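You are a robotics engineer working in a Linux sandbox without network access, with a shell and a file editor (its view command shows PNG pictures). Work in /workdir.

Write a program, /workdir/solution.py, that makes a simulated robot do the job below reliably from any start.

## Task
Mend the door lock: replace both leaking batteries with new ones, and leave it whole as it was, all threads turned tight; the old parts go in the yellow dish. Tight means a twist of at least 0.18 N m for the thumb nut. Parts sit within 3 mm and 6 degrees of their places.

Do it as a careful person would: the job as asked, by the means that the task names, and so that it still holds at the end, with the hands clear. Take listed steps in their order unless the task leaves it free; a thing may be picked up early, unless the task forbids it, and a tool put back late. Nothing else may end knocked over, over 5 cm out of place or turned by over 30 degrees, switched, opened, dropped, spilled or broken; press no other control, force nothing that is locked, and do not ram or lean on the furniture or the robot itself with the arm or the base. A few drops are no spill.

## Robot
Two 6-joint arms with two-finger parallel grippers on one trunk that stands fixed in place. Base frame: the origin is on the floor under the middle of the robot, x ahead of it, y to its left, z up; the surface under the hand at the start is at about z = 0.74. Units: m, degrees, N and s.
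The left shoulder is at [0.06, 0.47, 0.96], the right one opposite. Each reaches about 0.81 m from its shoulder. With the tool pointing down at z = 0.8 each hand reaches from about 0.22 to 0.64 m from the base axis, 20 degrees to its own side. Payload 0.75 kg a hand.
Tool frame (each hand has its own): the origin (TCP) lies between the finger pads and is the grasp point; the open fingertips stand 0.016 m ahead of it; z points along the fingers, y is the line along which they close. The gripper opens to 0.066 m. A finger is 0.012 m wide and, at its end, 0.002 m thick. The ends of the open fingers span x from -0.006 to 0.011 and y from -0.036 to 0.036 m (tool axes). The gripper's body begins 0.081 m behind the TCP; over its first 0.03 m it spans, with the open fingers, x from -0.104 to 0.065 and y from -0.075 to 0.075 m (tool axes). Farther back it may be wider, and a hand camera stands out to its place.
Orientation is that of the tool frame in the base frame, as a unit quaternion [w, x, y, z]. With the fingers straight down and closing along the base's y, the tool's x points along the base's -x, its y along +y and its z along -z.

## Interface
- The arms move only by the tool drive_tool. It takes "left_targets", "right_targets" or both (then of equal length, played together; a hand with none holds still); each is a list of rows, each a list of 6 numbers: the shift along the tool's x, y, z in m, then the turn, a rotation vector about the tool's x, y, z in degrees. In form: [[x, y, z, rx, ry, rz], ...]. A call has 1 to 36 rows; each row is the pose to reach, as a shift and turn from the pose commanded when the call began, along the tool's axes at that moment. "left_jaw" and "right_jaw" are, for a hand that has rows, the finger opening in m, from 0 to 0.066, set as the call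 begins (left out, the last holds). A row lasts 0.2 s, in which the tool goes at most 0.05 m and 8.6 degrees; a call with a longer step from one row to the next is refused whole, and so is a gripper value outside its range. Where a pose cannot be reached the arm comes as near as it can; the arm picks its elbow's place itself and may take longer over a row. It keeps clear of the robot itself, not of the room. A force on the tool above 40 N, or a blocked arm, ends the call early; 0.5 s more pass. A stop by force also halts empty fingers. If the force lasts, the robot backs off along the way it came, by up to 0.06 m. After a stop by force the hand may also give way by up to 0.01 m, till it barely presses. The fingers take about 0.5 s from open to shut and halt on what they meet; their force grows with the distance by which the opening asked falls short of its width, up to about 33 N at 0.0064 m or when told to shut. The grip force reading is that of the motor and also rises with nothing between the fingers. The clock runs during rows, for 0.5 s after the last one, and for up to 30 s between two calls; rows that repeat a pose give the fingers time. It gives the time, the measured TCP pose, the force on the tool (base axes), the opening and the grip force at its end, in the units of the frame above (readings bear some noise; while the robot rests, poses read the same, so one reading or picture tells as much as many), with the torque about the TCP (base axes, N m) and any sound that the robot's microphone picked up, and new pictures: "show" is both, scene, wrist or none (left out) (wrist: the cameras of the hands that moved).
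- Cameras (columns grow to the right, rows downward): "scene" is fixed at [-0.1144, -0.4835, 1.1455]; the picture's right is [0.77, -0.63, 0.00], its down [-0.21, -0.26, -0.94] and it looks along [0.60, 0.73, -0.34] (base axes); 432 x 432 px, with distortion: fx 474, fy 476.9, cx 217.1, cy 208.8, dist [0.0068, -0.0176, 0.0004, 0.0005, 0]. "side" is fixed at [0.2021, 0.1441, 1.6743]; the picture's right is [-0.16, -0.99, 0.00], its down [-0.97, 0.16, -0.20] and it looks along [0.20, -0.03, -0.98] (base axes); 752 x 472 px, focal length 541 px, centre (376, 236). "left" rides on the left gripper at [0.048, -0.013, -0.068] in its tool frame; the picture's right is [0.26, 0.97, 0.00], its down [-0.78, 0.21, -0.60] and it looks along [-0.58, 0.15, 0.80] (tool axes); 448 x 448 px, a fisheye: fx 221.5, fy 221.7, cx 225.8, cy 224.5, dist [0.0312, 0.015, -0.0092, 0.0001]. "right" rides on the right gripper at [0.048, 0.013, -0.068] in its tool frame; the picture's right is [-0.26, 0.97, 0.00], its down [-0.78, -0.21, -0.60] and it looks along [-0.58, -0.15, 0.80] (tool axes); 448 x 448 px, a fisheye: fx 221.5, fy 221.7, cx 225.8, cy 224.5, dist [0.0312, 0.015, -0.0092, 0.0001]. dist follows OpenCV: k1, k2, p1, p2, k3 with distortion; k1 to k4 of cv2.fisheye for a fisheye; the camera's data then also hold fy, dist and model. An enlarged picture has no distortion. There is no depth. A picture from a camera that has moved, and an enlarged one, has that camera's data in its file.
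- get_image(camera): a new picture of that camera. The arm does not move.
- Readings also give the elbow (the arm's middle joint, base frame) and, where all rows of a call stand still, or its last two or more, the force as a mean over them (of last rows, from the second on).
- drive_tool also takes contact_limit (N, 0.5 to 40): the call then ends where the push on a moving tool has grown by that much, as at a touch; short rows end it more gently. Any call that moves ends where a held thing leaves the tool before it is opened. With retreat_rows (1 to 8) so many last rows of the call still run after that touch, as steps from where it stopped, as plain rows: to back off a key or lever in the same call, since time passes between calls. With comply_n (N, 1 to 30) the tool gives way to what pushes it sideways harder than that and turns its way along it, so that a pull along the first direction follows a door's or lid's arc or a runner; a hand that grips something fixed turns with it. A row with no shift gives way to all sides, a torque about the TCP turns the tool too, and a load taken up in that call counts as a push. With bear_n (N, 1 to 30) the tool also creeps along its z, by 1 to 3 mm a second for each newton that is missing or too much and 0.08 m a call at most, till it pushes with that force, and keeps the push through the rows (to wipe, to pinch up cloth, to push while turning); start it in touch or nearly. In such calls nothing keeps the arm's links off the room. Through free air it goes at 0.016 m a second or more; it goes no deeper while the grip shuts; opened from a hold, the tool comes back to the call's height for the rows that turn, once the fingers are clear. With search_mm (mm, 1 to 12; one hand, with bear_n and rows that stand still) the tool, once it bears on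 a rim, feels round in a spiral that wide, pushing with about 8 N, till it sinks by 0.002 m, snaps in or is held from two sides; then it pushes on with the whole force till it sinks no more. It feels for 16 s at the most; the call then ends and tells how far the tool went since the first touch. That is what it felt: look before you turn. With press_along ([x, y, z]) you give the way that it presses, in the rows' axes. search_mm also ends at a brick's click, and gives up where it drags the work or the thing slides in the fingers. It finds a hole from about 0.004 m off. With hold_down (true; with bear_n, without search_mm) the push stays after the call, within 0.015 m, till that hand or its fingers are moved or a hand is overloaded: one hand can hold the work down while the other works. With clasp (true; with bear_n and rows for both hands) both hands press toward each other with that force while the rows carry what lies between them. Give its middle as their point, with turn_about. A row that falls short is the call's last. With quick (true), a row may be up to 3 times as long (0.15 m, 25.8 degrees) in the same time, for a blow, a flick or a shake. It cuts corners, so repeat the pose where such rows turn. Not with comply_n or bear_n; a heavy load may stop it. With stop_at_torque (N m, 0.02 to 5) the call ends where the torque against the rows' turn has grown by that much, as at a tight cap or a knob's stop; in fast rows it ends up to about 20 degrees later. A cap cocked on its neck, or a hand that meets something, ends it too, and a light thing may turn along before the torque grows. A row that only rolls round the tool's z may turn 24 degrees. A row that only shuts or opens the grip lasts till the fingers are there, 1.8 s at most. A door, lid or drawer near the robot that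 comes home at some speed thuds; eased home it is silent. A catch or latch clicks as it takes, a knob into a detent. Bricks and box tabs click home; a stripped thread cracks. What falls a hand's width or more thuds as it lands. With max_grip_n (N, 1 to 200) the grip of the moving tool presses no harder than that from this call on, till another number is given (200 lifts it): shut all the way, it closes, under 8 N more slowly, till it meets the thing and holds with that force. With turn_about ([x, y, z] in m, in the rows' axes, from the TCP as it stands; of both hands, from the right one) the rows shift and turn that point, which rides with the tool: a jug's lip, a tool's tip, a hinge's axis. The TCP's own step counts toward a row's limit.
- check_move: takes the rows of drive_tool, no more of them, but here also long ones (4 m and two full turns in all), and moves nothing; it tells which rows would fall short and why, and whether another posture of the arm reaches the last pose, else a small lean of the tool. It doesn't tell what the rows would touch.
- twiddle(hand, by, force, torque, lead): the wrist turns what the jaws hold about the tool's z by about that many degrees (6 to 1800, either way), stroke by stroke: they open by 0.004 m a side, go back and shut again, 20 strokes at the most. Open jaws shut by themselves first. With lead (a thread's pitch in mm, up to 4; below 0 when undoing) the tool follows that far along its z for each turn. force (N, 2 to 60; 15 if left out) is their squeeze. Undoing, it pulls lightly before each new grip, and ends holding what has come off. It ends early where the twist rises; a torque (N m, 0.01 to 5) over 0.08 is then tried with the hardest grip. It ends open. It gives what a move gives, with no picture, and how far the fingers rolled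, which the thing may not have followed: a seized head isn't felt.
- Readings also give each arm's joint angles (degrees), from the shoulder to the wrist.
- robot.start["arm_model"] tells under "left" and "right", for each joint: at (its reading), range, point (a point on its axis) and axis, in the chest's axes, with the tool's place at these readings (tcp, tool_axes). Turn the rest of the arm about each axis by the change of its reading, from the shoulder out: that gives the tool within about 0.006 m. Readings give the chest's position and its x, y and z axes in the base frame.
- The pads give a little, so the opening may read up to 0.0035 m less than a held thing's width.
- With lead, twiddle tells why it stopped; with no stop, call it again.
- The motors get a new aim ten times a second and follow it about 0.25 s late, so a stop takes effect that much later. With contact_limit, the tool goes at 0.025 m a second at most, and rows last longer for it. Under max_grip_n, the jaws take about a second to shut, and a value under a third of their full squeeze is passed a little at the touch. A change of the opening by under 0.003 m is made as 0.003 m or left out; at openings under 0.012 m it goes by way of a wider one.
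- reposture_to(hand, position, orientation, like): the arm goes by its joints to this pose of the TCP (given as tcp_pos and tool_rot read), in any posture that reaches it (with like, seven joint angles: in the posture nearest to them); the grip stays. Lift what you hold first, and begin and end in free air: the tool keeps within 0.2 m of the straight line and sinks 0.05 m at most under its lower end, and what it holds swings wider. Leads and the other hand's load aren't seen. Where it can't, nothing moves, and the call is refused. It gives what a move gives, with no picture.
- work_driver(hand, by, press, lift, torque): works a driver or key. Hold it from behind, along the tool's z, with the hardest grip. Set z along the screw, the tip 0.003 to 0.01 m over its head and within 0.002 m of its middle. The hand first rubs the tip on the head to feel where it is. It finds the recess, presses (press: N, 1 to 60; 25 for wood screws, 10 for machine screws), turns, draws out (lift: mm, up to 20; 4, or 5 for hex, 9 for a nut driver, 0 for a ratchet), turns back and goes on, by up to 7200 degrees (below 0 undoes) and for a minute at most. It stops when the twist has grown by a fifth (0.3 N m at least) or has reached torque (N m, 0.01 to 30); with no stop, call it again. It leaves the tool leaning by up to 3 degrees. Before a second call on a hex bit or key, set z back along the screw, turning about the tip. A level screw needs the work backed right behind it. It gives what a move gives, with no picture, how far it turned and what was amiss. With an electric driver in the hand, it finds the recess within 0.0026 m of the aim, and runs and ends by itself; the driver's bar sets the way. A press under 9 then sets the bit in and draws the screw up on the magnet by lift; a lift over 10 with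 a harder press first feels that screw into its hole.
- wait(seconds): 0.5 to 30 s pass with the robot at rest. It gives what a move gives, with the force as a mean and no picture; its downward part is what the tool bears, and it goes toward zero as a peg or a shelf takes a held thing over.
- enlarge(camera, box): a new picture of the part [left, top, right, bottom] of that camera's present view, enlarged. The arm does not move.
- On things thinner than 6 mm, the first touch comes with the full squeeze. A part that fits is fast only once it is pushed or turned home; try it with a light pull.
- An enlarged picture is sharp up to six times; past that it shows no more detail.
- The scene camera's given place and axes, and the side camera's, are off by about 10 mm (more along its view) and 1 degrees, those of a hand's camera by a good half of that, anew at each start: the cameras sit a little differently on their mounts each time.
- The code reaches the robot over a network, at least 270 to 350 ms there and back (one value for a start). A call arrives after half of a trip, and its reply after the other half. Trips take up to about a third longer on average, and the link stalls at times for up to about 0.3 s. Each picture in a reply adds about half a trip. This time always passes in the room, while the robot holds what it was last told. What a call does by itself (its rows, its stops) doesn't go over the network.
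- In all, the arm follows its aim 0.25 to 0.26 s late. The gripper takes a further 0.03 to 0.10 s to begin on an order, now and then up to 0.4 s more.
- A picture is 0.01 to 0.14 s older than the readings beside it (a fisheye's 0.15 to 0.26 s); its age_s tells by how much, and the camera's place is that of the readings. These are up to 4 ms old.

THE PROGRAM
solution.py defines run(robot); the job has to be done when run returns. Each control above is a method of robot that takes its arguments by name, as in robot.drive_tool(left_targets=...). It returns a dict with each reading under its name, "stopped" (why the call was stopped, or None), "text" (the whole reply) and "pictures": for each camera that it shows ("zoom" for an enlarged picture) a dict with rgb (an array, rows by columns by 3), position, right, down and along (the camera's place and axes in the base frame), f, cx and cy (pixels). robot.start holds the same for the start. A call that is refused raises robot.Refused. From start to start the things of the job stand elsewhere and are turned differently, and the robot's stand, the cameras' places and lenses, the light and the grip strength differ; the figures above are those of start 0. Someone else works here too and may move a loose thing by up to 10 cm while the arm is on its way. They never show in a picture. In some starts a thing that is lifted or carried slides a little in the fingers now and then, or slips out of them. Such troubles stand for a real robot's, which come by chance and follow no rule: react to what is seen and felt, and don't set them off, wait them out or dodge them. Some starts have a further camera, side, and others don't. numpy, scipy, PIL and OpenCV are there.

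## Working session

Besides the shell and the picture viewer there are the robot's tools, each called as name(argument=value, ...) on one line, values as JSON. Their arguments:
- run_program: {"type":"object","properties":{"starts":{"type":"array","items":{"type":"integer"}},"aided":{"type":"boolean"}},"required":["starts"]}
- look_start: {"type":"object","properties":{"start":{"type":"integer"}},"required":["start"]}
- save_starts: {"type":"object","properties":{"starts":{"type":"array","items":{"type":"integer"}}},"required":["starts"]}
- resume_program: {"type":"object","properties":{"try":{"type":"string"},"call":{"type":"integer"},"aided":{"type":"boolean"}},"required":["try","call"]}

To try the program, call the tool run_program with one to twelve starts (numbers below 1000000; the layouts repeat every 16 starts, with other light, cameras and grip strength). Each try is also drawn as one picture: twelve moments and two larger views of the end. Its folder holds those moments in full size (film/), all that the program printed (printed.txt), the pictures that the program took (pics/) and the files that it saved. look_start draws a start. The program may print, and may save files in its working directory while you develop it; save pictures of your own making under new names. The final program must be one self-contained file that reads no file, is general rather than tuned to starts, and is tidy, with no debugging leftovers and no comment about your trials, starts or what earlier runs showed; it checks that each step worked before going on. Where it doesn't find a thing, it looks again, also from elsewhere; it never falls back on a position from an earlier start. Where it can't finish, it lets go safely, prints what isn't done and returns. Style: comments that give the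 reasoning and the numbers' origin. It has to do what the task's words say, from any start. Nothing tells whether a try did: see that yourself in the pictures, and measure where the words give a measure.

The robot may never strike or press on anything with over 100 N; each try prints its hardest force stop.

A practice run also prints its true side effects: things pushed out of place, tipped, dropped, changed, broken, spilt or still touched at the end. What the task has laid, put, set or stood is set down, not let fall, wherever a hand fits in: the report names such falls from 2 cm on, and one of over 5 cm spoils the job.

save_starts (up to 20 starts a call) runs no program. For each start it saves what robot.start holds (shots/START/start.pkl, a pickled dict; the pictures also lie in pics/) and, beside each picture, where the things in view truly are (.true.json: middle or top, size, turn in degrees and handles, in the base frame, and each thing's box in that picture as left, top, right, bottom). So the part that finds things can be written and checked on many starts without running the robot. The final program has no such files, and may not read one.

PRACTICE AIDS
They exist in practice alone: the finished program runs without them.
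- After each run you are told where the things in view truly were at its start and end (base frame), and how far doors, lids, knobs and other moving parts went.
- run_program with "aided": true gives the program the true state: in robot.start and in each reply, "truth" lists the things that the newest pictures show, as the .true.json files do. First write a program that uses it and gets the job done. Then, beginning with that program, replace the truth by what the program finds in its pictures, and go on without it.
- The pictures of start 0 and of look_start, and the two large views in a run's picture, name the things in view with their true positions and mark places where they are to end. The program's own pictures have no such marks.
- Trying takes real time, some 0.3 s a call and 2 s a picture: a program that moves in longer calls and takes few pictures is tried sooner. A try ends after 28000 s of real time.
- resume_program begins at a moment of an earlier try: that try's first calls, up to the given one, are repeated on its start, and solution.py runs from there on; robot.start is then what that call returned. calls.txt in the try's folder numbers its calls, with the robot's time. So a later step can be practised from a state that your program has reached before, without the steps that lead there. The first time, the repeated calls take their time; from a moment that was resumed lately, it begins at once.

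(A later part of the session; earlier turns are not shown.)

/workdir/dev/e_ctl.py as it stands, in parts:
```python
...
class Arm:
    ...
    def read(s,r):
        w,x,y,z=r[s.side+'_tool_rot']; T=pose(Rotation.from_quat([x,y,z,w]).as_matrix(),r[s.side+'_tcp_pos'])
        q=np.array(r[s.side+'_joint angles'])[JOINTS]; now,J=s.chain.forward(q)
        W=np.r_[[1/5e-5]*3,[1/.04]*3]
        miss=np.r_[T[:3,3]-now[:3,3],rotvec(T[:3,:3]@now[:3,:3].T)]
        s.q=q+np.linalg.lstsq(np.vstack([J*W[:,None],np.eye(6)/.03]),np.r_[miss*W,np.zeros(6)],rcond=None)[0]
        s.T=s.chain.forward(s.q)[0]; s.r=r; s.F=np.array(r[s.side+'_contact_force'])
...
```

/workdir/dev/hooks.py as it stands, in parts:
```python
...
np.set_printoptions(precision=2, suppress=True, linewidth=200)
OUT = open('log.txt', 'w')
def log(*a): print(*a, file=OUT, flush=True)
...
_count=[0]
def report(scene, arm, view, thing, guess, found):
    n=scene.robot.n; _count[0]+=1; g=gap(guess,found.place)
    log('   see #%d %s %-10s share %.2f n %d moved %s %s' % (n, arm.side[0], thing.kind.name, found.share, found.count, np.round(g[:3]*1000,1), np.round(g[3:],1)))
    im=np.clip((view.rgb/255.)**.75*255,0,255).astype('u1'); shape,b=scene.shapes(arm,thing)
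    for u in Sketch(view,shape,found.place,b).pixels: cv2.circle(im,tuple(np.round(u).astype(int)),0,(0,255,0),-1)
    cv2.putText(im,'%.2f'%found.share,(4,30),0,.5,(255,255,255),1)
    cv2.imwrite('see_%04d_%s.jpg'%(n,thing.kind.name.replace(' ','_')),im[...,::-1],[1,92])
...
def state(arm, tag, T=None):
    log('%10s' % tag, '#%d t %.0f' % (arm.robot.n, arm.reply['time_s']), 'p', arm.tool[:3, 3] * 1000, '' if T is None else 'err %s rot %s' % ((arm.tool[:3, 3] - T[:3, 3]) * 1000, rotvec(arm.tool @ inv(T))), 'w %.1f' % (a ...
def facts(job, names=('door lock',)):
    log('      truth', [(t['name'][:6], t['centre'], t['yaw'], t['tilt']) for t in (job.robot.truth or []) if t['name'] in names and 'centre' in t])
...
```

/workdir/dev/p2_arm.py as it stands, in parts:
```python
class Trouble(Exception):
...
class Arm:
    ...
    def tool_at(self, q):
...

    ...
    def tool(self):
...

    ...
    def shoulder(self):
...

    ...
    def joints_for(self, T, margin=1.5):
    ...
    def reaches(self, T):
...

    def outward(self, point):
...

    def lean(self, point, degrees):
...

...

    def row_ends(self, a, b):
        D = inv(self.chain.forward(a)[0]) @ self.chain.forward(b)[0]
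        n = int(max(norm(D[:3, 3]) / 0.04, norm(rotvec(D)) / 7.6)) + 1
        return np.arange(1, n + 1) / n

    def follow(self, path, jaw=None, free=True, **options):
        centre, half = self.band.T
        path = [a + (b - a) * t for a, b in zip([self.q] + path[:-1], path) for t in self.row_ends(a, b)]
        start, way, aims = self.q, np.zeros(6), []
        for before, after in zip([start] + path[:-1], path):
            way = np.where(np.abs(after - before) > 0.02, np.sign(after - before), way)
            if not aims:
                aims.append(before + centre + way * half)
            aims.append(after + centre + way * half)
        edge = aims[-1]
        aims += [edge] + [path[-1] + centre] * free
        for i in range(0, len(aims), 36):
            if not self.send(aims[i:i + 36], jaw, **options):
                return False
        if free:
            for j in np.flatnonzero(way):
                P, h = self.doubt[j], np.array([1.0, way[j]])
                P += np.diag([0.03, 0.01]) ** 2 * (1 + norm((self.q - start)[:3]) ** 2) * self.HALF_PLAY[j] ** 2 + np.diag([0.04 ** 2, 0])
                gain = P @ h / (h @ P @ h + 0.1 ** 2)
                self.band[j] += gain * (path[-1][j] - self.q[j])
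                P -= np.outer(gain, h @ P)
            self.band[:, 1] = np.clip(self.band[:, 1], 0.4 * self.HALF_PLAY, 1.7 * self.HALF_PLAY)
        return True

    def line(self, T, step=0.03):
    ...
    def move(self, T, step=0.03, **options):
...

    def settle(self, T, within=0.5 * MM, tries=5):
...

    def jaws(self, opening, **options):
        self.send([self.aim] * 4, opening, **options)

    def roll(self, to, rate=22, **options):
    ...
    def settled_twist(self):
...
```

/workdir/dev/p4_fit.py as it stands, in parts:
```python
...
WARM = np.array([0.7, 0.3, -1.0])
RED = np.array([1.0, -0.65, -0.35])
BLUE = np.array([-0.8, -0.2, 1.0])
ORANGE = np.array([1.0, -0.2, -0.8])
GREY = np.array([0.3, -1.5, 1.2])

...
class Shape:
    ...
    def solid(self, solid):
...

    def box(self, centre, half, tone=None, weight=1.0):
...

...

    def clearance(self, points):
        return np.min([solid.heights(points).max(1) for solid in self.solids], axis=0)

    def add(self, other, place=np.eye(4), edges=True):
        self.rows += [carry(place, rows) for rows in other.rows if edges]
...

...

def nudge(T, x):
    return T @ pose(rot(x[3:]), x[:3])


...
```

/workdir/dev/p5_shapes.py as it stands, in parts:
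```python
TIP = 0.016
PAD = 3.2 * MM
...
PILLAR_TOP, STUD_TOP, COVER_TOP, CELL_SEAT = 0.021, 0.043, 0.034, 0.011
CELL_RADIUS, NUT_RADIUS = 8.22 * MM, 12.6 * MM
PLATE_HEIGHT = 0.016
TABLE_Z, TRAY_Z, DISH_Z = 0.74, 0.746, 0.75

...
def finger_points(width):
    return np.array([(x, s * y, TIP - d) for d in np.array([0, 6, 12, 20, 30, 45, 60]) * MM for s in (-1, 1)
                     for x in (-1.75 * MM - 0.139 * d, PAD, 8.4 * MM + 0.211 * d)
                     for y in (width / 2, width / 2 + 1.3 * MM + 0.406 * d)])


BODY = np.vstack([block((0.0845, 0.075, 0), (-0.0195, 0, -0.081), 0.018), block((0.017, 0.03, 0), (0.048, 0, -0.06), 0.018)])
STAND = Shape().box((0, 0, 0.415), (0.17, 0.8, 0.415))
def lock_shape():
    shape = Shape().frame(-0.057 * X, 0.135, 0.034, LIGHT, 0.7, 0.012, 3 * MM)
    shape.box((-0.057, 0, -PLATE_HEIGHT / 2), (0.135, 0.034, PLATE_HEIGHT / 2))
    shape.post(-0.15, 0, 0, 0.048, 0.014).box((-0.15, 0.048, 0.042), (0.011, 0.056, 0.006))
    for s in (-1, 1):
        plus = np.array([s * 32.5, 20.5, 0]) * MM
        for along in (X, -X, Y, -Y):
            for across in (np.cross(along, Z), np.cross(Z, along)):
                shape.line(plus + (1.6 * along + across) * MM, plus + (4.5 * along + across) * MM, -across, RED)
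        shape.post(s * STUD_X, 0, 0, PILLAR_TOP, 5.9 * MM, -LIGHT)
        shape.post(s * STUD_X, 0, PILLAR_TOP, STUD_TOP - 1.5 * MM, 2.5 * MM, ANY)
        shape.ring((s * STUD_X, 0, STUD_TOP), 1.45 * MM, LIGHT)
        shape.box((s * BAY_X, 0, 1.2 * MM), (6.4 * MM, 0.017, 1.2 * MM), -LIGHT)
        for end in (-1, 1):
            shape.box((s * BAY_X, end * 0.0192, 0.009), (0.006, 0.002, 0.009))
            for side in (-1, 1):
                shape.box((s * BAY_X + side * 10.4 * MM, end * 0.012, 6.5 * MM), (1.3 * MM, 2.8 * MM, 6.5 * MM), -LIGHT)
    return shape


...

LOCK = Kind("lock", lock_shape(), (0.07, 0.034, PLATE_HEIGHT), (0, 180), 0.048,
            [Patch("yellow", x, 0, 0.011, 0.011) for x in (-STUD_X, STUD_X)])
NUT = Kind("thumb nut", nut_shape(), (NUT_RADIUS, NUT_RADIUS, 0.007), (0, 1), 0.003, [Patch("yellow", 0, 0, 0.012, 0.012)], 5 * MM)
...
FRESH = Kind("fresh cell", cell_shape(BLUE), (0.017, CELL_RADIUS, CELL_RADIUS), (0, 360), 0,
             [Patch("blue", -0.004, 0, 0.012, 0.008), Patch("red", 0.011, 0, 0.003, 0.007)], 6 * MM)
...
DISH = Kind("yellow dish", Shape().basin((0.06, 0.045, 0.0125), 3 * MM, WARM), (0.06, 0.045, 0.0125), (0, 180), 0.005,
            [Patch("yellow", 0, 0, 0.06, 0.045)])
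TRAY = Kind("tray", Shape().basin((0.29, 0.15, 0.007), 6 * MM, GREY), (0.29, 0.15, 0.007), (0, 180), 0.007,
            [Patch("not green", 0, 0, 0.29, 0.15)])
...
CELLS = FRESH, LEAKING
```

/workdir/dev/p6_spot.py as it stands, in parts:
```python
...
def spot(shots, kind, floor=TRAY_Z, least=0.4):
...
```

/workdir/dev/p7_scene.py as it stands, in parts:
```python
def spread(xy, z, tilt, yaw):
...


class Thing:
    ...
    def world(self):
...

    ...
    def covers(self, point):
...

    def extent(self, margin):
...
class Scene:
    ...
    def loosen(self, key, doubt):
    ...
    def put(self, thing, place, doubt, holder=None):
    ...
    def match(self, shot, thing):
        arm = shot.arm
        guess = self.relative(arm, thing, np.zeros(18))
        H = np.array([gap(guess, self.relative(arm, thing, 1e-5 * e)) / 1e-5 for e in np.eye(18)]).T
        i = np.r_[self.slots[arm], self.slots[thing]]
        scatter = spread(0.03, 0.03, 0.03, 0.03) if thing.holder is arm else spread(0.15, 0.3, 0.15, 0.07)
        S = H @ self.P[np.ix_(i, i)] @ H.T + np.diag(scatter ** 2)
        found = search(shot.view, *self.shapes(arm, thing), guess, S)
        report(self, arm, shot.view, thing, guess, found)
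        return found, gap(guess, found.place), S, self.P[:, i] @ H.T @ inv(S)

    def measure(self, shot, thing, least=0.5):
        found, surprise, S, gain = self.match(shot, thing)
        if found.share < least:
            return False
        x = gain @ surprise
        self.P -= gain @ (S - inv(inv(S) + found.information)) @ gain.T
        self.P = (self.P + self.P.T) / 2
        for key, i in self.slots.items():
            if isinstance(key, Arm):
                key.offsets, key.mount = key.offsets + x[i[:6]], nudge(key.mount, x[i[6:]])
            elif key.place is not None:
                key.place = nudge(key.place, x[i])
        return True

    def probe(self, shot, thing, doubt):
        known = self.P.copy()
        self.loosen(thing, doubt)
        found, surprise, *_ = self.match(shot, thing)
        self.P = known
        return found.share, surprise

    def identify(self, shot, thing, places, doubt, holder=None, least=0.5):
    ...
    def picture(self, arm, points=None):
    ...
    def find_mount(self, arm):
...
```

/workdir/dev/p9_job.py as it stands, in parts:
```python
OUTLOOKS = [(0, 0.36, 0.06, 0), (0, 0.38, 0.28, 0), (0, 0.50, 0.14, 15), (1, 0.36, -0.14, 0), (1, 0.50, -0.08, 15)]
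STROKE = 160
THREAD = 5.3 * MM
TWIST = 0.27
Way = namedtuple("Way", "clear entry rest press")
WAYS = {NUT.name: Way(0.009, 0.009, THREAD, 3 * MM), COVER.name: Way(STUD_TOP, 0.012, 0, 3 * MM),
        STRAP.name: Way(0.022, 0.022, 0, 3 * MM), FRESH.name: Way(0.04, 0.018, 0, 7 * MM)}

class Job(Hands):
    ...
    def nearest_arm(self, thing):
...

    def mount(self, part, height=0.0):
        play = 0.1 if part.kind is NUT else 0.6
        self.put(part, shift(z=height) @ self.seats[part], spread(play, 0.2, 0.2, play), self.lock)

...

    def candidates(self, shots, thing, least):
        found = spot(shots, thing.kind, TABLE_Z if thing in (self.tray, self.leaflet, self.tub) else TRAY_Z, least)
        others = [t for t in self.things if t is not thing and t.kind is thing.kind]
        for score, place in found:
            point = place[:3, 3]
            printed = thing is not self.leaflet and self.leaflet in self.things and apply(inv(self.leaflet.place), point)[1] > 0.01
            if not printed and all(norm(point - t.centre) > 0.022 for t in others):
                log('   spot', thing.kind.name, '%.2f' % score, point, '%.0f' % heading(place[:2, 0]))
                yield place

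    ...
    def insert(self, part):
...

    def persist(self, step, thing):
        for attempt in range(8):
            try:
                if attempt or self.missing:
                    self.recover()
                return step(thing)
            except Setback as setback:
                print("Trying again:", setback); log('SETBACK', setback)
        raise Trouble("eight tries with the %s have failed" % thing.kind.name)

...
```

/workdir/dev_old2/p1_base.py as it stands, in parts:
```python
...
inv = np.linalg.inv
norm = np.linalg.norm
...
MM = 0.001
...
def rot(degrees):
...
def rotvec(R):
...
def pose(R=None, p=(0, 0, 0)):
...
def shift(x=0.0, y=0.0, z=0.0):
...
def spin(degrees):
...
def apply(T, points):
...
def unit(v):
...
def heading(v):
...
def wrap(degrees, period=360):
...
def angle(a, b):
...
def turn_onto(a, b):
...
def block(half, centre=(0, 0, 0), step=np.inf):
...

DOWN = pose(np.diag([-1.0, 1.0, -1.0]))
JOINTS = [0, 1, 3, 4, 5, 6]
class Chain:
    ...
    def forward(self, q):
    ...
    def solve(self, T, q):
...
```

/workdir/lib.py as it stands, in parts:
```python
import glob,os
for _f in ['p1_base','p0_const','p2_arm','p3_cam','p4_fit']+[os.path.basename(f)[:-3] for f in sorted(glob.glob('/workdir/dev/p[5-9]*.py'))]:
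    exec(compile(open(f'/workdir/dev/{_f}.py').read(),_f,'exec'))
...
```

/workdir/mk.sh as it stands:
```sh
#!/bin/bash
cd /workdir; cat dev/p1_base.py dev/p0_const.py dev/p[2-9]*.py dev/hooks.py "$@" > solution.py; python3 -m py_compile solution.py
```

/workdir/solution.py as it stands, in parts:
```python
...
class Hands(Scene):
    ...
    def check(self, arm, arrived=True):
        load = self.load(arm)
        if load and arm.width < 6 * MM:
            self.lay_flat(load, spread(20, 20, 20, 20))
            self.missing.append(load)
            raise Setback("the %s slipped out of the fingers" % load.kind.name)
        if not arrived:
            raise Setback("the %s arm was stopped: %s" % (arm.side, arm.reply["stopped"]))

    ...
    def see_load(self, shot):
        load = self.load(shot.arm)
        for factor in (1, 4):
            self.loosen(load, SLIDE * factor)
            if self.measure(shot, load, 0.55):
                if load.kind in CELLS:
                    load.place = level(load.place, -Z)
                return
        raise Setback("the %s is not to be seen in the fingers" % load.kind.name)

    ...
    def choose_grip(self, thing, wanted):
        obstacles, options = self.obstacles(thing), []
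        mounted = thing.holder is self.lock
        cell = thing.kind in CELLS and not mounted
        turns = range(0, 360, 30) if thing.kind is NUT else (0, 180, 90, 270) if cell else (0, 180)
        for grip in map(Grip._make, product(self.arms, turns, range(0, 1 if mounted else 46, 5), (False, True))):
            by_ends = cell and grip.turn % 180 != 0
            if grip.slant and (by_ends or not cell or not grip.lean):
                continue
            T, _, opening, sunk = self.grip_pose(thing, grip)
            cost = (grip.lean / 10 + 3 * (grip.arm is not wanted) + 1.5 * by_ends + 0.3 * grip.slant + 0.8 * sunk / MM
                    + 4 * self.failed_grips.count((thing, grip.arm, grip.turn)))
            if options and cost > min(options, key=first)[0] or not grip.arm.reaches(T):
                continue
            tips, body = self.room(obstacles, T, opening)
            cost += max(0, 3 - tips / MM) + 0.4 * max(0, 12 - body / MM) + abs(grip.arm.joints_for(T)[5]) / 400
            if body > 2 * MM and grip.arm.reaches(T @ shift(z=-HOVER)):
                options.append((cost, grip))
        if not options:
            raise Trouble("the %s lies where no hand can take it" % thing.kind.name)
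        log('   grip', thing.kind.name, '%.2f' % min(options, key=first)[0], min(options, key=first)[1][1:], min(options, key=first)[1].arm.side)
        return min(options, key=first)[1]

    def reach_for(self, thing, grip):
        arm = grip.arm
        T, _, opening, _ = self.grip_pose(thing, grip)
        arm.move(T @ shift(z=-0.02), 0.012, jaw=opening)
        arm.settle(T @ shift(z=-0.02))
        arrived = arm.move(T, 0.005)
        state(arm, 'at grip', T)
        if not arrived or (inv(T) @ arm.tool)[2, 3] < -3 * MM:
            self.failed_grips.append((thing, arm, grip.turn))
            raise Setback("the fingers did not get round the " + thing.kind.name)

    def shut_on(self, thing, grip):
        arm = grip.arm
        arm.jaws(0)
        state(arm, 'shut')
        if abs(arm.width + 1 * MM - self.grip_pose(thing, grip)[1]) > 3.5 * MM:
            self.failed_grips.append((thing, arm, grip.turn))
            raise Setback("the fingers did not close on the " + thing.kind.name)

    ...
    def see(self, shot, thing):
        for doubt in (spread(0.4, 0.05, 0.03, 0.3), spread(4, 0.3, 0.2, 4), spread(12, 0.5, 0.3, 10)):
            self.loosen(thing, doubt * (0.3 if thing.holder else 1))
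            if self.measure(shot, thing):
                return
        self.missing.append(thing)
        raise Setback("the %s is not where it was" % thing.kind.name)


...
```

```bash
cd /workdir && python3 - <<'E'
def sub(p,*pairs):
    p='/workdir/dev/'+p; s=open(p).read()
    for a,b in pairs:
        assert s.count(a)==1,(p,a,s.count(a)); s=s.replace(a,b)
    open(p,'w').write(s)
sub('p1_base.py',('''DOWN = pose(''','''def cheapest(options, surcharge):
    best = np.inf, None
    for cost, option in sorted(options, key=first):
        if cost >= best[0]:
            break
        best = min(best, (cost + surcharge(option), option), key=first)
    log('   cheapest %.2f' % best[0], [o.side if isinstance(o, Arm) else o for o in best[1] or ()])
    return best[1]


DOWN = pose('''))
sub('p2_arm.py',('''    def row_ends(self, a, b):
        D = inv(self.chain.forward(a)[0]) @ self.chain.forward(b)[0]
        n = int(max(norm(D[:3, 3]) / 0.04, norm(rotvec(D)) / 7.6)) + 1
        return np.arange(1, n + 1) / n
''','''    def in_rows(self, start, path):
        rows = []
        for a, b in zip([start] + path, path):
            D = inv(self.chain.forward(a)[0]) @ self.chain.forward(b)[0]
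            n = int(max(norm(D[:3, 3]) / 0.04, norm(rotvec(D)) / 7.6)) + 1
            rows.extend(np.linspace(a, b, n + 1)[1:])
        return rows
'''),('''        path = [a + (b - a) * t for a, b in zip([self.q] + path[:-1], path) for t in self.row_ends(a, b)]
''','''        path = self.in_rows(self.q, path)
'''),('''        edge = aims[-1]
        aims += [edge] + [path[-1] + centre] * free
''','''        aims = self.in_rows(self.aim, aims + aims[-1:] + [path[-1] + centre] * free)
'''),('''gain * (path[-1][j] - self.q[j])''','''gain * np.clip(path[-1][j] - self.q[j], -1, 1)'''),
('''    def jaws(self''','''    def lower(self, T):
        for _ in range(3):
            if not self.move(T, 0.005):
                return False
            if (inv(T) @ self.tool)[2, 3] > -0.8 * MM:
                break
        return (inv(T) @ self.tool)[2, 3] > -3 * MM

    def jaws(self'''))
sub('p4_fit.py',("RED = np.array([1.0, -0.65, -0.35])","RED = np.array([1.0, -1.3, 0.3])"),("[0.3, -1.5, 1.2]","[0.3, -2.4, 1.6]"),
('''    def clearance(self, points):
        return np.min([solid.heights(points).max(1) for solid in self.solids], axis=0)

''',''),('''def nudge(T, x):''','''class Obstacles:
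    def __init__(self, shape):
        planes = [(solid.planes * [1, 1, 1, -1]) @ inv(solid.place) for solid in shape.solids]
        self.planes, self.firsts = np.vstack(planes), np.cumsum([0] + [len(p) for p in planes[:-1]])

    def clearance(self, points):
        heights = self.planes[:, :3] @ points.T + self.planes[:, 3:]
        return np.maximum.reduceat(heights, self.firsts).min(0)


def nudge(T, x):'''))
sub('p5_shapes.py',('''    return np.array([(x, s * y, TIP - d) for d in np.array([0, 6, 12, 20, 30, 45, 60]) * MM for s in (-1, 1)
                     for x in (-1.75 * MM - 0.139 * d, PAD, 8.4 * MM + 0.211 * d)
                     for y in (width / 2, width / 2 + 1.3 * MM + 0.406 * d)])''','''    d, u, v, s = np.meshgrid(np.r_[0:30:2.5, 30:61:6] * MM, np.linspace(0, 1, 5), (0, 0.5, 1), (-1, 1))
    points = np.stack([-1.75 * MM - 0.139 * d + u * (10.15 * MM + 0.35 * d),
                       s * (width / 2 + v * (1.3 * MM + 0.406 * d)), TIP - d], -1)
    return points[(u % 1 == 0) | (v % 1 == 0)]'''))
sub('p7_scene.py',('''    def measure(self, shot, thing, least=0.5):
        found, surprise, S, gain = self.match(shot, thing)
        if found.share < least:''','''    def measure(self, shot, thing, least=0.5):
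        found, surprise, S, gain = self.match(shot, thing)
        if found.share < least or surprise @ np.linalg.solve(S, surprise) > 60:'''),
('''report(self, arm, shot.view, thing, guess, found)''','''report(self, arm, shot.view, thing, guess, found, S)'''),
('''    def probe(self''','''    def track(self, shot, thing, doubts, least=0.5):
        known = self.P.copy()
        for doubt in doubts:
            self.loosen(thing, doubt)
            if self.measure(shot, thing, least):
                return True
        self.P = known
        return False

    def probe(self'''))
sub('hooks.py',('def report(scene, arm, view, thing, guess, found):','def report(scene, arm, view, thing, guess, found, S):'),
("share %.2f n %d moved %s %s' % (n, arm.side[0], thing.kind.name, found.share, found.count,","share %.2f n %d chi %.0f moved %s %s' % (n, arm.side[0], thing.kind.name, found.share, found.count, g@np.linalg.solve(S,g),"),
("    im=np.clip((view.rgb","""    pickle.dump(dict(n=n,kind=thing.kind.name,held=thing.holder is arm,guess=guess,found=found.place,share=found.share,S=S,width=arm.width,mount=arm.mount,camera=arm.camera,
        parts=[(o.kind.name,o.place) for o in scene.things if o.holder is thing],others=[(o.kind.name,o.world) for o in scene.things if o.holder is not thing and o is not thing]),FITS); FITS.flush()
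    im=np.clip((view.rgb"""),("OUT = open('log.txt', 'w')","OUT = open('log.txt', 'w'); FITS=open('fits.pkl','wb')"))
E
cat > dev/p8_hands.py <<'E'


class Setback(Trouble):
    pass


Grip = namedtuple("Grip", "arm turn pitch slant", defaults=(0, 0, 0))
Spot = namedtuple("Spot", "point yaw lean")

HOVER = 0.045
SLIDE = np.array([1.2 * MM, 0.15 * MM, 1.0 * MM, 0.4, 3.0, 0.4])
DRIFTS = np.array([spread(0.4, 0.05, 0.03, 0.3), spread(4, 0.3, 0.2, 4), spread(12, 0.5, 0.3, 10)])


def level(T, up=Z):
    side = unit(np.cross(up, T[:3, 0]))
    return pose(np.c_[T[:3, 0], side, np.cross(T[:3, 0], side)], T[:3, 3])


def hull(kind):
    if kind in CELLS:
        return np.array([rot([a, 0, 0]) @ p for a in range(0, 360, 30) for p in block((0.016, 0, 0), CELL_RADIUS * Z, 0.012)])
    if kind is NUT:
        return np.array([rot([0, 0, a]) @ p for a in range(0, 360, 30) for p in block((0, 0, kind.half[2]), NUT_RADIUS * X)])
    return block(kind.half, step=0.012)


def grip_width(kind, grip):
    return 2 * kind.half[0 if grip.turn % 180 else 1]


def opening_round(width):
    return min(0.066, width + 0.011)


class Hands(Scene):
    def __init__(self, robot):
        super().__init__(robot)
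        self.lock, self.tray, self.dish = Thing(LOCK), Thing(TRAY), Thing(DISH)
        self.failed_grips, self.missing = [], []

    def load(self, arm):
        return next((thing for thing in self.things if thing.holder is arm), None)

    def other(self, arm):
        return self.arms[arm is self.arms[0]]

    def obstacles(self, but=None):
        shape = Shape().add(STAND)
        for thing in self.things:
            if thing is not but and not isinstance(thing.holder, Arm):
                shape.add(thing.kind.shape, thing.world, False)
        return Obstacles(shape)

    def floor(self, point):
        for basin, height in ((self.dish, DISH_Z), (self.tray, TRAY_Z)):
            if basin.covers(point):
                return height
        return TABLE_Z

    @staticmethod
    def crowding(arm, obstacles, T, opening):
        body = apply(T, BODY)
        body = min(obstacles.clearance(body).min(), body[:, 2].min() - TRAY_Z) / MM
        if body < 2 or not arm.reaches(T) or not arm.reaches(T @ shift(z=-HOVER)):
            return np.inf
        tips = obstacles.clearance(apply(T, finger_points(opening))).min() / MM
        return max(0, 3 - tips) + 6 * (tips < 0.3) + 0.4 * max(0, 12 - body)

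    def stow(self, arm):
        T = shift(0.30, arm.shoulder[1], 1.0) @ DOWN
        if norm(arm.tool[:3, 3] - T[:3, 3]) > 0.03:
            self.travel(arm, T)

    def travel(self, arm, T, jaw=None):
        load, obstacles = self.load(arm), self.obstacles()
        jaw = None if load else jaw
        points = np.vstack([finger_points(max(arm.width, jaw or 0))[::3], BODY])
        if load:
            points = np.vstack([points, apply(load.place, hull(load.kind))])
        margin = 0.012 if load else 0.025
        path = [arm.q] + arm.line(T, 0.025)
        lifts = []
        for q in path:
            here, lift = apply(arm.tool_at(q), points), 0.0
            while lift < 0.12 and min(obstacles.clearance(here + lift * Z).min(), here[:, 2].min() + lift - TRAY_Z) < margin:
                lift += 0.005
            lifts.append(lift)
        lifts[0] = lifts[-1] = 0
        raised = [arm.chain.solve(shift(z=lift) @ arm.chain.forward(q)[0], q)
                  for q, lift in zip(path, maximum_filter1d(lifts, 3))]
        self.check(arm, arm.follow([q for q in raised if q is not None] + path[-1:], jaw))

    def check(self, arm, arrived=True):
        load = self.load(arm)
        if load and (arm.width < 6 * MM or "left the tool" in (arm.reply["stopped"] or "")):
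            self.put(load, load.world, spread(20, 20, 20, 20))
            self.missing.append(load)
            raise Setback("the %s slipped out of the fingers" % load.kind.name)
        if not arrived:
            raise Setback("the %s arm was %s" % (arm.side, arm.reply["stopped"]))

    def go(self, arm, T, step=0.01, **options):
        self.check(arm, arm.move(T, step, **options))

    def see(self, shot, thing):
        if not self.track(shot, thing, DRIFTS * (0.3 if thing.holder else 1)):
            self.missing.append(thing)
            raise Setback("the %s is not where it was" % thing.kind.name)

    def see_load(self, arm):
        load = self.load(arm)
        self.check(arm)
        if not self.track(self.picture(arm, load.extent(0.012)), load, (SLIDE, 4 * SLIDE), 0.55):
            raise Setback("the %s is not to be seen in the fingers" % load.kind.name)
        if load.kind in CELLS:
            load.place = level(load.place, -Z)

    def grip_pose(self, kind, place, grip):
        centre, body = place[:3, 3], level(place) if kind in CELLS else place
        closing = body[:3, :3] @ rot([grip.slant, 0, 0]) @ rot([0, 0, grip.turn]) @ Y
        down = unit(closing[2] * closing - Z)
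        T = pose(np.c_[np.cross(closing, down), closing, down] @ rot([0, grip.pitch, 0]), centre)
        T = T @ shift(0 if kind is NUT else -PAD, 0, kind.bite - TIP)
        tips = apply(T, finger_points(opening_round(grip_width(kind, grip))))
        sunk = max(0, min(self.floor(centre), centre[2] - kind.half[2]) - tips[:, 2].min()) / -T[2, 2]
        return T @ shift(z=-sunk), sunk

    def choose_grip(self, thing, detour):
        kind, obstacles, mounted = thing.kind, self.obstacles(thing), thing.holder is self.lock
        cell = kind in CELLS and not mounted
        turns = range(0, 360, 30) if kind is NUT else (0, 90, 180, 270) if cell else (0, 180)
        grips = map(Grip._make, product(self.arms, turns, [0] if mounted else range(-45, 46, 5), range(-30, 31, 10) if cell else [0]))

        def surcharge(grip):
            T, sunk = self.grip_pose(kind, thing.world, grip)
            cost = np.inf if sunk > kind.bite - 1.5 * MM else self.crowding(grip.arm, obstacles, T, opening_round(grip_width(kind, grip)))
            if cost < np.inf:
                cost += 0.8 * sunk / MM + abs(grip.arm.joints_for(T)[5]) / 400 + detour(grip.arm, inv(T) @ thing.world)
            return cost

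        grip = cheapest([(abs(grip.pitch) / 10 + abs(grip.slant) / 12 + 2 * (cell and grip.turn % 180 > 0)
                          + 3 * self.failed_grips.count((thing, grip.arm, grip.turn % 180)), grip)
                         for grip in grips if not (grip.slant and grip.turn % 180)
                         and norm((thing.centre - grip.arm.shoulder)[:2]) < 0.62 + 0.0035 * np.hypot(grip.pitch, grip.slant)], surcharge)
        if grip is None:
            raise Trouble("the %s lies where no hand can take it" % kind.name)
        return grip

    def reach_for(self, thing, grip):
        arm, T = grip.arm, self.grip_pose(thing.kind, thing.world, grip)[0]
        arm.move(T @ shift(z=-0.02), 0.012, jaw=opening_round(grip_width(thing.kind, grip)))
        arm.settle(T @ shift(z=-0.02), 0.7 * MM)
        arrived = arm.lower(T)
        state(arm, 'at grip', T)
        if not arrived:
            self.failed_grips.append((thing, arm, grip.turn % 180))
            raise Setback("the fingers did not get round the " + thing.kind.name)

    def shut_on(self, thing, grip):
        arm = grip.arm
        arm.jaws(0)
        state(arm, 'shut')
        if abs(arm.width + 1 * MM - grip_width(thing.kind, grip)) > 3.5 * MM:
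            self.failed_grips.append((thing, arm, grip.turn % 180))
            raise Setback("the fingers did not close on the " + thing.kind.name)

    def hold(self, thing, grip):
        held = inv(grip.arm.tool) @ thing.world
        axis = held[:3, 2 if thing.kind is NUT else 0]
        square = axis * ([0, 1, 0] if thing.kind in CELLS and grip.turn % 180 else [1, 0, 1])
        held = pose(turn_onto(axis, square) @ held[:3, :3], held[:3, 3] * [1, 0, 1])
        self.put(thing, held if thing.kind is NUT else level(held, -Z), SLIDE / 2, grip.arm)

    def withdraw(self, arm):
        arm.jaws(opening_round(arm.width + 1 * MM))
        self.go(arm, arm.tool @ shift(z=-HOVER), 0.012)

    def resting_pose(self, arm, spot_):
        thing = self.load(arm)
        T = arm.lean(spot_.point, spot_.lean) @ shift(*spot_.point) @ spin(spot_.yaw) @ inv(thing.place)
        lowest = apply(T, np.vstack([apply(thing.place, hull(thing.kind)), finger_points(arm.width)]))[:, 2].min()
        return shift(z=self.floor(spot_.point) - lowest) @ T

    def choose_spot(self, arm, points, costs, yaws, leans, room, taker=None):
        thing, obstacles = self.load(arm), self.obstacles()
        kind, now = thing.kind, heading(thing.world[:2, 0])
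        outline = np.unique((hull(kind) * [1, 1, 0]).round(3), axis=0)
        outline = np.vstack([outline + 4 * MM * Z, outline + 0.058 * Z])
        usable = (obstacles.clearance(points + 4 * MM * Z) > room + kind.half[1]) & (norm((points - arm.shoulder)[:, :2], axis=1) < 0.7)

        def surcharge(spot_):
            place = shift(*spot_.point) @ spin(spot_.yaw)
            free = obstacles.clearance(apply(place, outline)).min()
            if free < room:
                return np.inf
            cost = 0.1 * max(0, 2 * room - free) / MM + self.crowding(arm, obstacles, self.resting_pose(arm, spot_), opening_round(arm.width))
            if taker and cost < np.inf:
                grips = [self.grip_pose(kind, shift(z=kind.half[2]) @ place, Grip(taker, turn))[0] for turn in (0, 180)]
                cost += min(4, *(self.crowding(taker, obstacles, T, opening_round(2 * kind.half[1] + 6 * MM)) for T in grips))
            return cost

        return cheapest([(cost + abs(wrap(yaw - now)) / 180 + lean / 10, Spot(point, yaw, lean))
                         for point, cost in zip(points[usable], costs[usable]) for yaw in yaws for lean in leans], surcharge)

    def set_down(self, arm, spot_, basin=None):
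        thing = self.load(arm)
        self.travel(arm, shift(z=0.035 if basin else 0.02) @ self.resting_pose(arm, spot_))
        self.see_load(arm)
        if basin:
            before = basin.place
            self.see(self.picture(arm, basin.extent(0.01)), basin)
            spot_ = spot_._replace(point=apply(basin.place @ inv(before), spot_.point))
        T = self.resting_pose(arm, spot_)
        self.go(arm, shift(z=0.012) @ T)
        arm.lower(shift(z=-0.5 * MM) @ T)
        self.check(arm)
        state(arm, 'down', T)
        x, y, _ = thing.centre
        self.put(thing, shift(x, y, self.floor(spot_.point) + thing.kind.half[2]) @ spin(heading(thing.world[:2, 0])), spread(2, 1, 0.5, 4))
        self.withdraw(arm)
        self.see(self.picture(arm, thing.extent(0.025)), thing)
E
python3 - <<'E'
p='/workdir/dev/p9_job.py'; s=open(p).read()
head=s[:s.index("    def candidates(self")]
head=head.replace("def mount(self, part, height=0.0):","def seat(self, part, height=0.0):")
head=head.replace("FRESH.name: Way(0.04, 0.018, 0, 7 * MM)","FRESH.name: Way(0.036, 0.018, 0, 7 * MM)")
body='''    def candidates(self, shots, thing, least, floor):
        others = [t for t in self.things if t is not thing and t.kind is thing.kind]
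        for score, place in spot(shots, thing.kind, floor, least):
            point = place[:3, 3]
            printed = thing is not self.leaflet and self.leaflet.known and apply(inv(self.leaflet.place), point)[1] > 0.01
            if not printed and all(norm(point - t.centre) > 0.016 for t in others) and (floor <= TRAY_Z or self.over_lock(point)):
                log('   spot', thing.kind.name, '%.2f' % score, point * 1000, '%.0f' % heading(place[:2, 0]))
                yield place

    def over_lock(self, point):
        return self.lock.known and (np.abs(apply(inv(self.lock.place), point) - PLATE_CENTRE)[:2] < PLATE_HALF[:2] + 0.012).all()

    def survey(self):
        for arm in self.arms:
            if not self.find_mount(arm):
                raise Trouble("the %s hand's camera does not show its fingers" % arm.side)
        for part in (self.cover, *self.nuts):
            self.seat(part)
        shots = []
        for outlook in OUTLOOKS:
            shot = self.outlook(*outlook)
            shots.append(shot)
            for thing, least in ((self.tray, 0.75), (self.leaflet, 0.7), (self.lock, 0.55), (self.dish, 0.7),
                                 (self.rest, 0.75), (self.tub, 0.7), (self.new[0], 0.45), (self.new[1], 0.45)):
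                if not thing.known:
                    floor = TABLE_Z if thing in (self.tray, self.leaflet, self.tub) else TRAY_Z
                    any(self.confirm(shot, thing, place) for place in
                        self.candidates(shots if thing in (self.tray, self.leaflet) else [shot], thing, least, floor))
                elif thing is not self.leaflet:
                    self.measure(shot, thing)
        self.missing = [thing for thing in (self.tray, self.lock, self.dish, *self.new) if not thing.known]

    def confirm(self, shot, thing, place):
        if thing is self.leaflet:
            self.put(thing, place, spread(10, 1, 0.1, 2))
            return True
        if thing is self.lock:
            return self.identify(shot, thing, [place, place @ spin(180)], spread(8, 0.7, 0.1, 3))
        doubt = spread(8, 4, 8, 12) if thing in self.seats else spread(10, 0.7, 0.1, 3 if thing is self.tray else 5)
        return self.identify(shot, thing, [place], doubt, least=0.6 if thing in self.seats else 0.5)

    def find(self, thing):
        last, outlooks = thing.world if thing.known else None, list(OUTLOOKS)
        if thing.known:
            arm = self.nearest_arm(thing)
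            x, y, _ = thing.centre - 0.06 * arm.outward(thing.centre)
            outlooks.insert(0, (self.arms.index(arm), x, y, 15))
        thing.place = thing.holder = None
        for outlook in outlooks:
            shot = self.outlook(*outlook)
            near = last is not None and outlook is outlooks[0]
            if near and self.found_on_seat(shot.arm, thing, last) or self.found_by_colour(shot, thing) or near and self.found_by_outline(shot, thing, last):
                if thing in (self.cover, self.strap) and thing.world[:3, 0] @ last[:3, 0] < 0:
                    thing.place = thing.place @ spin(180)
                return
        raise Trouble("the %s is nowhere to be seen" % thing.kind.name)

    def found_on_seat(self, arm, thing, last):
        if thing not in self.seats or norm((inv(self.lock.place @ self.seats[thing]) @ last)[:2, 3]) > 0.01:
            return False
        shot = self.picture(arm, self.lock.extent(0.015))
        self.track(shot, self.lock, DRIFTS)
        return self.identify(shot, thing, [self.seats[thing]], spread(0.5, 3, 1, 1), self.lock, 0.65)

    def found_by_colour(self, shot, thing):
        floors = [TRAY_Z] + ([PLATE_Z, PLATE_Z + COVER_TOP] if thing in self.seats else [])
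        for place in (place for floor in floors for place in self.candidates([shot], thing, 0.3, floor)):
            around = apply(place, block(np.array(thing.kind.half) + 0.03))
            if self.confirm(self.picture(shot.arm, around) if thing in self.seats else shot, thing, place):
                return True
        return False

    def found_by_outline(self, shot, thing, last):
        if thing not in (self.lock, self.cover):
            return False
        lying = shift(*last[:2, 3], TRAY_Z + thing.kind.half[2]) @ spin(heading(last[:2, 0]))
        places = [shift(*step) @ lying for step in block((0.09, 0.09, 0), step=0.031)]
        return self.identify(shot, thing, places, spread(12, 0.7, 0.1, 10) if thing is self.lock else spread(12, 8, 6, 10), least=0.6)

    def look_at_lock(self, arm):
        shot = self.picture(arm, self.lock.extent(0.015))
        self.see(shot, self.lock)
        return shot

    def fetch(self, thing, detour):
        mounted = thing.holder is self.lock
        for back in ((HOVER,) if mounted else (0.08, HOVER)):
            grip = self.choose_grip(thing, detour)
            arm = grip.arm
            self.stow(self.other(arm))
            self.travel(arm, self.grip_pose(thing.kind, thing.world, grip)[0] @ shift(z=-back), 0.066 if thing is self.cover else 0.05)
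            if mounted:
                shot = self.look_at_lock(arm)
            else:
                shot = self.picture(arm, thing.extent(0.06 if back > HOVER else 0.02))
                for neighbour in (self.tray, self.rest, self.dish):
                    if neighbour.known and back > HOVER:
                        self.track(shot, neighbour, DRIFTS[:2], 0.6)
            self.see(shot, thing)
        self.reach_for(thing, grip)
        return grip

    def regrip(self, nut, grip, wrist):
        arm = grip.arm
        arm.jaws(opening_round(2 * NUT_RADIUS))
        arm.roll(wrist)
        shot = self.look_at_lock(arm)
        self.loosen(nut, spread(0, 0.5, 0, 0))
        self.see(shot, nut)
        log('      nut height %.2f' % (self.height(nut) * 1000))
        T = self.grip_pose(NUT, nut.world, grip)[0]
        arm.settle(pose(turn_onto(arm.tool[:3, 2], -Z) @ arm.tool[:3, :3], T[:3, 3]), 0.8 * MM)
        state(arm, 'back', T)
        self.shut_on(nut, grip)

    def unscrew(self, nut, grip):
        arm = grip.arm
        for _ in range(max(2, int((THREAD - self.height(nut)) / RISE + 1.6))):
            self.regrip(nut, grip, -STROKE)
            if self.height(nut) < 0.5 * MM:
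                arm.roll(24 - STROKE, rate=3)
            self.check(arm, arm.roll(STROKE))
            nut.place = shift(z=np.clip(THREAD - self.height(nut), 0, RISE)) @ nut.place

    def lever(self, cell):
        arm, body = cell.holder, level(cell.world)
        end = -np.sign(body[:3, 0] @ arm.outward(cell.centre))
        pivot, start = body @ shift(end * 0.015), arm.tool
        for degrees, lift in ((8, 3 * MM), (20, 4 * MM), (20, 8 * MM)):
            self.go(arm, shift(z=lift) @ pivot @ pose(rot([0, end * degrees, 0])) @ inv(pivot) @ start, 0.002, free=False)
            state(arm, 'lever', start); facts(self, ('door lock', 'leaking battery'))

    def take_off(self, part):
        grip = self.fetch(part, lambda arm, held: 3 * (arm is not self.worker))
        arm = grip.arm
        if part.kind is NUT:
            self.unscrew(part, grip)
        else:
            self.shut_on(part, grip)
        height, start = self.height(part), arm.tool
        self.hold(part, grip)
        if part.kind in CELLS:
            self.lever(part)
        if part is not self.cover:
            self.go(arm, shift(z=0.018) @ start, 0.003)
            share, moved = self.probe(self.picture(arm, self.lock.extent(0.015)), self.lock, spread(2, 2, 0.2, 1))
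            state(arm, 'lifted', start); facts(self); log('      lock moved %.2f' % share, moved[:3] * 1000, moved[3:])
            if share < 0.55 or moved[2] > 5 * MM:
                self.go(arm, start, 0.003)
                self.seat(part, height)
                raise Setback("the %s has not come off" % part.kind.name)
        self.go(arm, shift(z=0.05 if part is self.cover else 0.035) @ start, 0.005)

    def pick(self, thing, detour):
        if thing.holder is self.lock:
            self.take_off(thing)
        elif not isinstance(thing.holder, Arm):
            grip = self.fetch(thing, detour)
            self.shut_on(thing, grip)
            self.hold(thing, grip)
            self.go(grip.arm, shift(z=0.025) @ grip.arm.tool)
        arm = thing.holder
        self.stow(self.other(arm))
        self.see_load(arm)
        return arm

    def park(self, arm, taker):
        thing = self.load(arm)
        points = block((0.16, 0.36, 0), (0.39, 0.1, 0), 0.0125)
        points[:, 2] = [self.floor(point) for point in points]
        points = points[points[:, 2] < DISH_Z]
        away = lambda point: norm((points - point)[:, :2], axis=1)
        costs = 10 * away(thing.centre) + 3 * (points[:, 2] < TRAY_Z) + 60 * (away(taker.shoulder) - 0.55).clip(0)
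        if thing.kind not in CELLS:
            costs += 15 * (0.72 - away(self.other(arm).shoulder)).clip(0)
        for cell in self.new:
            if cell.holder is None:
                costs += 25 * (0.15 - away(cell.centre)).clip(0)
        if thing.kind in CELLS:
            spot_ = self.choose_spot(arm, points, costs, range(0, 360, 30), (0, 10), 0.012, taker)
        else:
            yaws = heading(self.tray.place[:2, 0]) + np.arange(0, 360, 90)
            spot_ = self.choose_spot(arm, points, costs, [heading(thing.world[:2, 0]), *yaws] if thing.kind is NUT else yaws, (0,), 0.012)
        if spot_ is None:
            raise Trouble("there is no room to put down the " + thing.kind.name)
        self.set_down(arm, spot_)

    def lay_aside(self, part):
        if part.holder or self.over_lock(part.centre):
            self.park(self.pick(part, lambda arm, held: 3 * (arm is not self.worker)), self.worker)
        if part is self.cover:
            for inner in (self.strap, *self.old):
                self.seat(inner)

    def throw_out(self, cell):
        for _ in range(4):
            if not cell.holder and self.dish.covers(cell.centre):
                self.put(cell, inv(self.dish.place) @ cell.place, spread(2, 0.5, 1, 5), self.dish)
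                return
            arm = self.pick(cell, lambda arm, held: 3 * (arm is not self.nearest_arm(self.dish)))
            points = apply(self.dish.place, block((0.04, 0.024, 0), (0, 0, -8.5 * MM), 0.008))
            yaws = heading(self.dish.place[:2, 0]) + np.arange(0, 360, 15)
            spot_ = self.choose_spot(arm, points, 10 * norm(points - self.dish.centre, axis=1), yaws, range(0, 26, 5), 0.006)
            if spot_:
                self.set_down(arm, spot_, self.dish)
            else:
                self.park(arm, self.other(arm))
        raise Trouble("the leaking cell cannot be brought into the dish")

    def seat_pose(self, part, height):
        return self.lock.place @ shift(z=height) @ self.seats[part] @ inv(part.place)

    def sits_well(self, part, arm, held):
        if arm is not self.worker:
            return False
        if part.kind is NUT:
            return angle(held[:3, 2], -Z) < 4 and abs(held[0, 3]) < 2 * MM
        held = level(held, -Z)
        pad = apply(inv(held), [PAD, 0, TIP - part.kind.bite])
        central = part.kind is not FRESH or abs(pad[0]) < 2 * MM and abs(held[1, 0]) < 0.3
        return central and angle(held[:3, 2], -Z) < 11 and arm.reaches(self.lock.place @ self.seats[part] @ inv(held))

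    def line_up(self, part):
        arm, way = part.holder, WAYS[part.kind.name]
        if part.kind is NUT:
            upright = arm.joints_for(shift(*(self.lock.place @ self.seats[part])[:3, 3]) @ DOWN)
            turn = inv(arm.tool_at(np.r_[upright[:5], 60])) @ self.seat_pose(part, 0)
            part.place = part.place @ spin(-heading(turn[:2, 0]))
        if part is self.cover:
            side = self.lock.place[:3, 1] * -np.sign(self.lock.place[:3, 1] @ arm.outward(self.lock.centre))
            self.travel(arm, shift(*0.065 * side) @ self.seat_pose(part, way.clear + 0.015))
            self.look_at_lock(arm)
        self.travel(arm, self.seat_pose(part, way.clear + 0.012))
        for height, within in ((way.clear + 0.012, 2 * MM), (way.entry + 4 * MM, 0.8 * MM)):
            arm.settle(self.seat_pose(part, height), within)
            self.see_load(arm)
            if part is not self.cover:
                self.look_at_lock(arm)
            state(arm, 'over', self.seat_pose(part, height))
            if not self.sits_well(part, arm, part.place):
                raise Setback("the %s has slid in the fingers" % part.kind.name)
        arm.settle(self.seat_pose(part, height), 0.5 * MM)
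        state(arm, 'lined up', self.seat_pose(part, height))

    def push_home(self, part):
        arm, way = part.holder, WAYS[part.kind.name]
        stalls, caught = 0, part.kind is not FRESH
        while stalls < 3:
            before = self.height(part)
            depth = max(before - 8 * MM, way.rest - way.press) - stalls * 2 * MM
            arm.move(self.seat_pose(part, depth), 0.002, free=False)
            self.check(arm)
            state(arm, 'in', self.seat_pose(part, way.rest))
            home, caught = self.height(part) < way.rest + 2 * MM, caught or "snap" in arm.reply["text"]
            if home and caught:
                break
            stalls += before - self.height(part) < 2 * MM
        if not (home or caught and part.kind is FRESH):
            raise Setback("the %s did not go in" % part.kind.name)
        if part.kind is NUT:
            arm.roll(-STROKE, rate=12)
        arm.follow([arm.q])
        self.seat(part, way.rest)

    def tighten(self, nut):
        arm = self.worker
        for _ in range(12):
            self.regrip(nut, Grip(arm), STROKE)
            height = self.height(nut)
            if height > THREAD - 1.5 * MM:
                arm.move(shift(z=-3 * MM) @ arm.tool, free=False)
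            free = arm.roll(-STROKE, rate=22 if height > 1.8 * MM else 4, stop_at_torque=TWIST)
            state(arm, 'turned'); facts(self)
            if (not free or height < 0.7 * MM) and self.holds_twist(arm):
                return
            arm.follow([arm.q])
            nut.place = shift(z=-np.clip(height, 0, RISE)) @ nut.place
        raise Setback("the thumb nut does not come tight")

    def holds_twist(self, arm):
        for _ in range(5):
            arm.roll(max(arm.aim[5] - 2.5, -STROKE - 12), rate=1)
            twist = -arm.settled_twist()
            log('      settled twist %.2f' % twist)
            if twist > TWIST:
                return True
        return False

    def install(self, part):
        arm = self.worker
        for _ in range(4):
            holder = self.pick(part, lambda arm, held: 2.5 * (not self.sits_well(part, arm, held)) + (arm is not self.worker))
            if self.sits_well(part, holder, part.place):
                break
            self.park(holder, arm)
        else:
            raise Trouble("the %s cannot be taken square" % part.kind.name)
        self.line_up(part)
        self.push_home(part)
        if part.kind is NUT:
            self.tighten(part)
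        self.withdraw(arm)
        self.seat(part)
        arm.jaws(0.066)
        share, off = self.probe(self.look_at_lock(arm), part, spread(0.5, 2, 2, 1))
        log('      SEATED', part.kind.name, '%.2f' % share, off[:3] * 1000, off[3:])
        if share < 0.55 or off[2] > 2.5 * MM or norm(off[3:5]) > 5:
            self.missing.append(part)
            raise Setback("the %s does not sit in its place" % part.kind.name)

    def recover(self):
        for arm in self.arms:
            if arm.tool[2, 3] < 0.85:
                if self.load(arm):
                    self.go(arm, shift(z=0.03) @ arm.tool)
                else:
                    self.withdraw(arm)
        while self.missing:
            self.find(self.missing[0])
            self.missing.pop(0)

'''
tail=s[s.index("    def persist(self"):]
open(p,'w').write(head.replace("THREAD = 5.3 * MM\n","THREAD = 5.3 * MM\nRISE = MM * STROKE / 180\n")+body+tail)
p='/workdir/dev/p5_shapes.py'; s=open(p).read()
s=s.replace("PLATE_HEIGHT = 0.016\n","PLATE_CENTRE, PLATE_HALF = np.array([-0.057, 0, -0.008]), np.array([0.135, 0.034, 0.008])\n")
s=s.replace("TABLE_Z, TRAY_Z, DISH_Z = 0.74, 0.746, 0.75","TABLE_Z, TRAY_Z, DISH_Z, PLATE_Z = 0.74, 0.746, 0.75, 0.762")
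s=s.replace("shape.box((-0.057, 0, -PLATE_HEIGHT / 2), (0.135, 0.034, PLATE_HEIGHT / 2))","shape.box(PLATE_CENTRE, PLATE_HALF)")
s=s.replace("(0.07, 0.034, PLATE_HEIGHT)","(0.07, 0.034, PLATE_Z - TRAY_Z)")
open(p,'w').write(s)
E
./mk.sh dev/r3.py && echo ok; cat lib.py
```

```text
ok
import glob,os
for _f in ['p1_base','p0_const','p2_arm','p3_cam','p4_fit']+[os.path.basename(f)[:-3] for f in sorted(glob.glob('/workdir/dev/p[5-9]*.py'))]:
    exec(compile(open(f'/workdir/dev/{_f}.py').read(),_f,'exec'))
from tools import *
np.set_printoptions(precision=2,suppress=True,linewidth=200)
def pk(f): return pickle.load(open(f,'rb'))
def overlay(view,shape,T,z=1,blind=None,im=None,col=(0,255,0)):
    if im is None: im=cv2.resize(np.clip((view.rgb/255.)**.75*255,0,255).astype('u1'),None,fx=z,fy=z,interpolation=cv2.INTER_CUBIC)
    for u in Sketch(view,shape,T,blind or Shape()).pixels: cv2.circle(im,tuple(np.round((u+.5)*z-.5).astype(int)),0 if z==1 else 1,col,-1)
    return im
def cov(mm,deg): return np.diag(np.r_[np.ones(3)*mm*MM,np.ones(3)*deg]**2)
```

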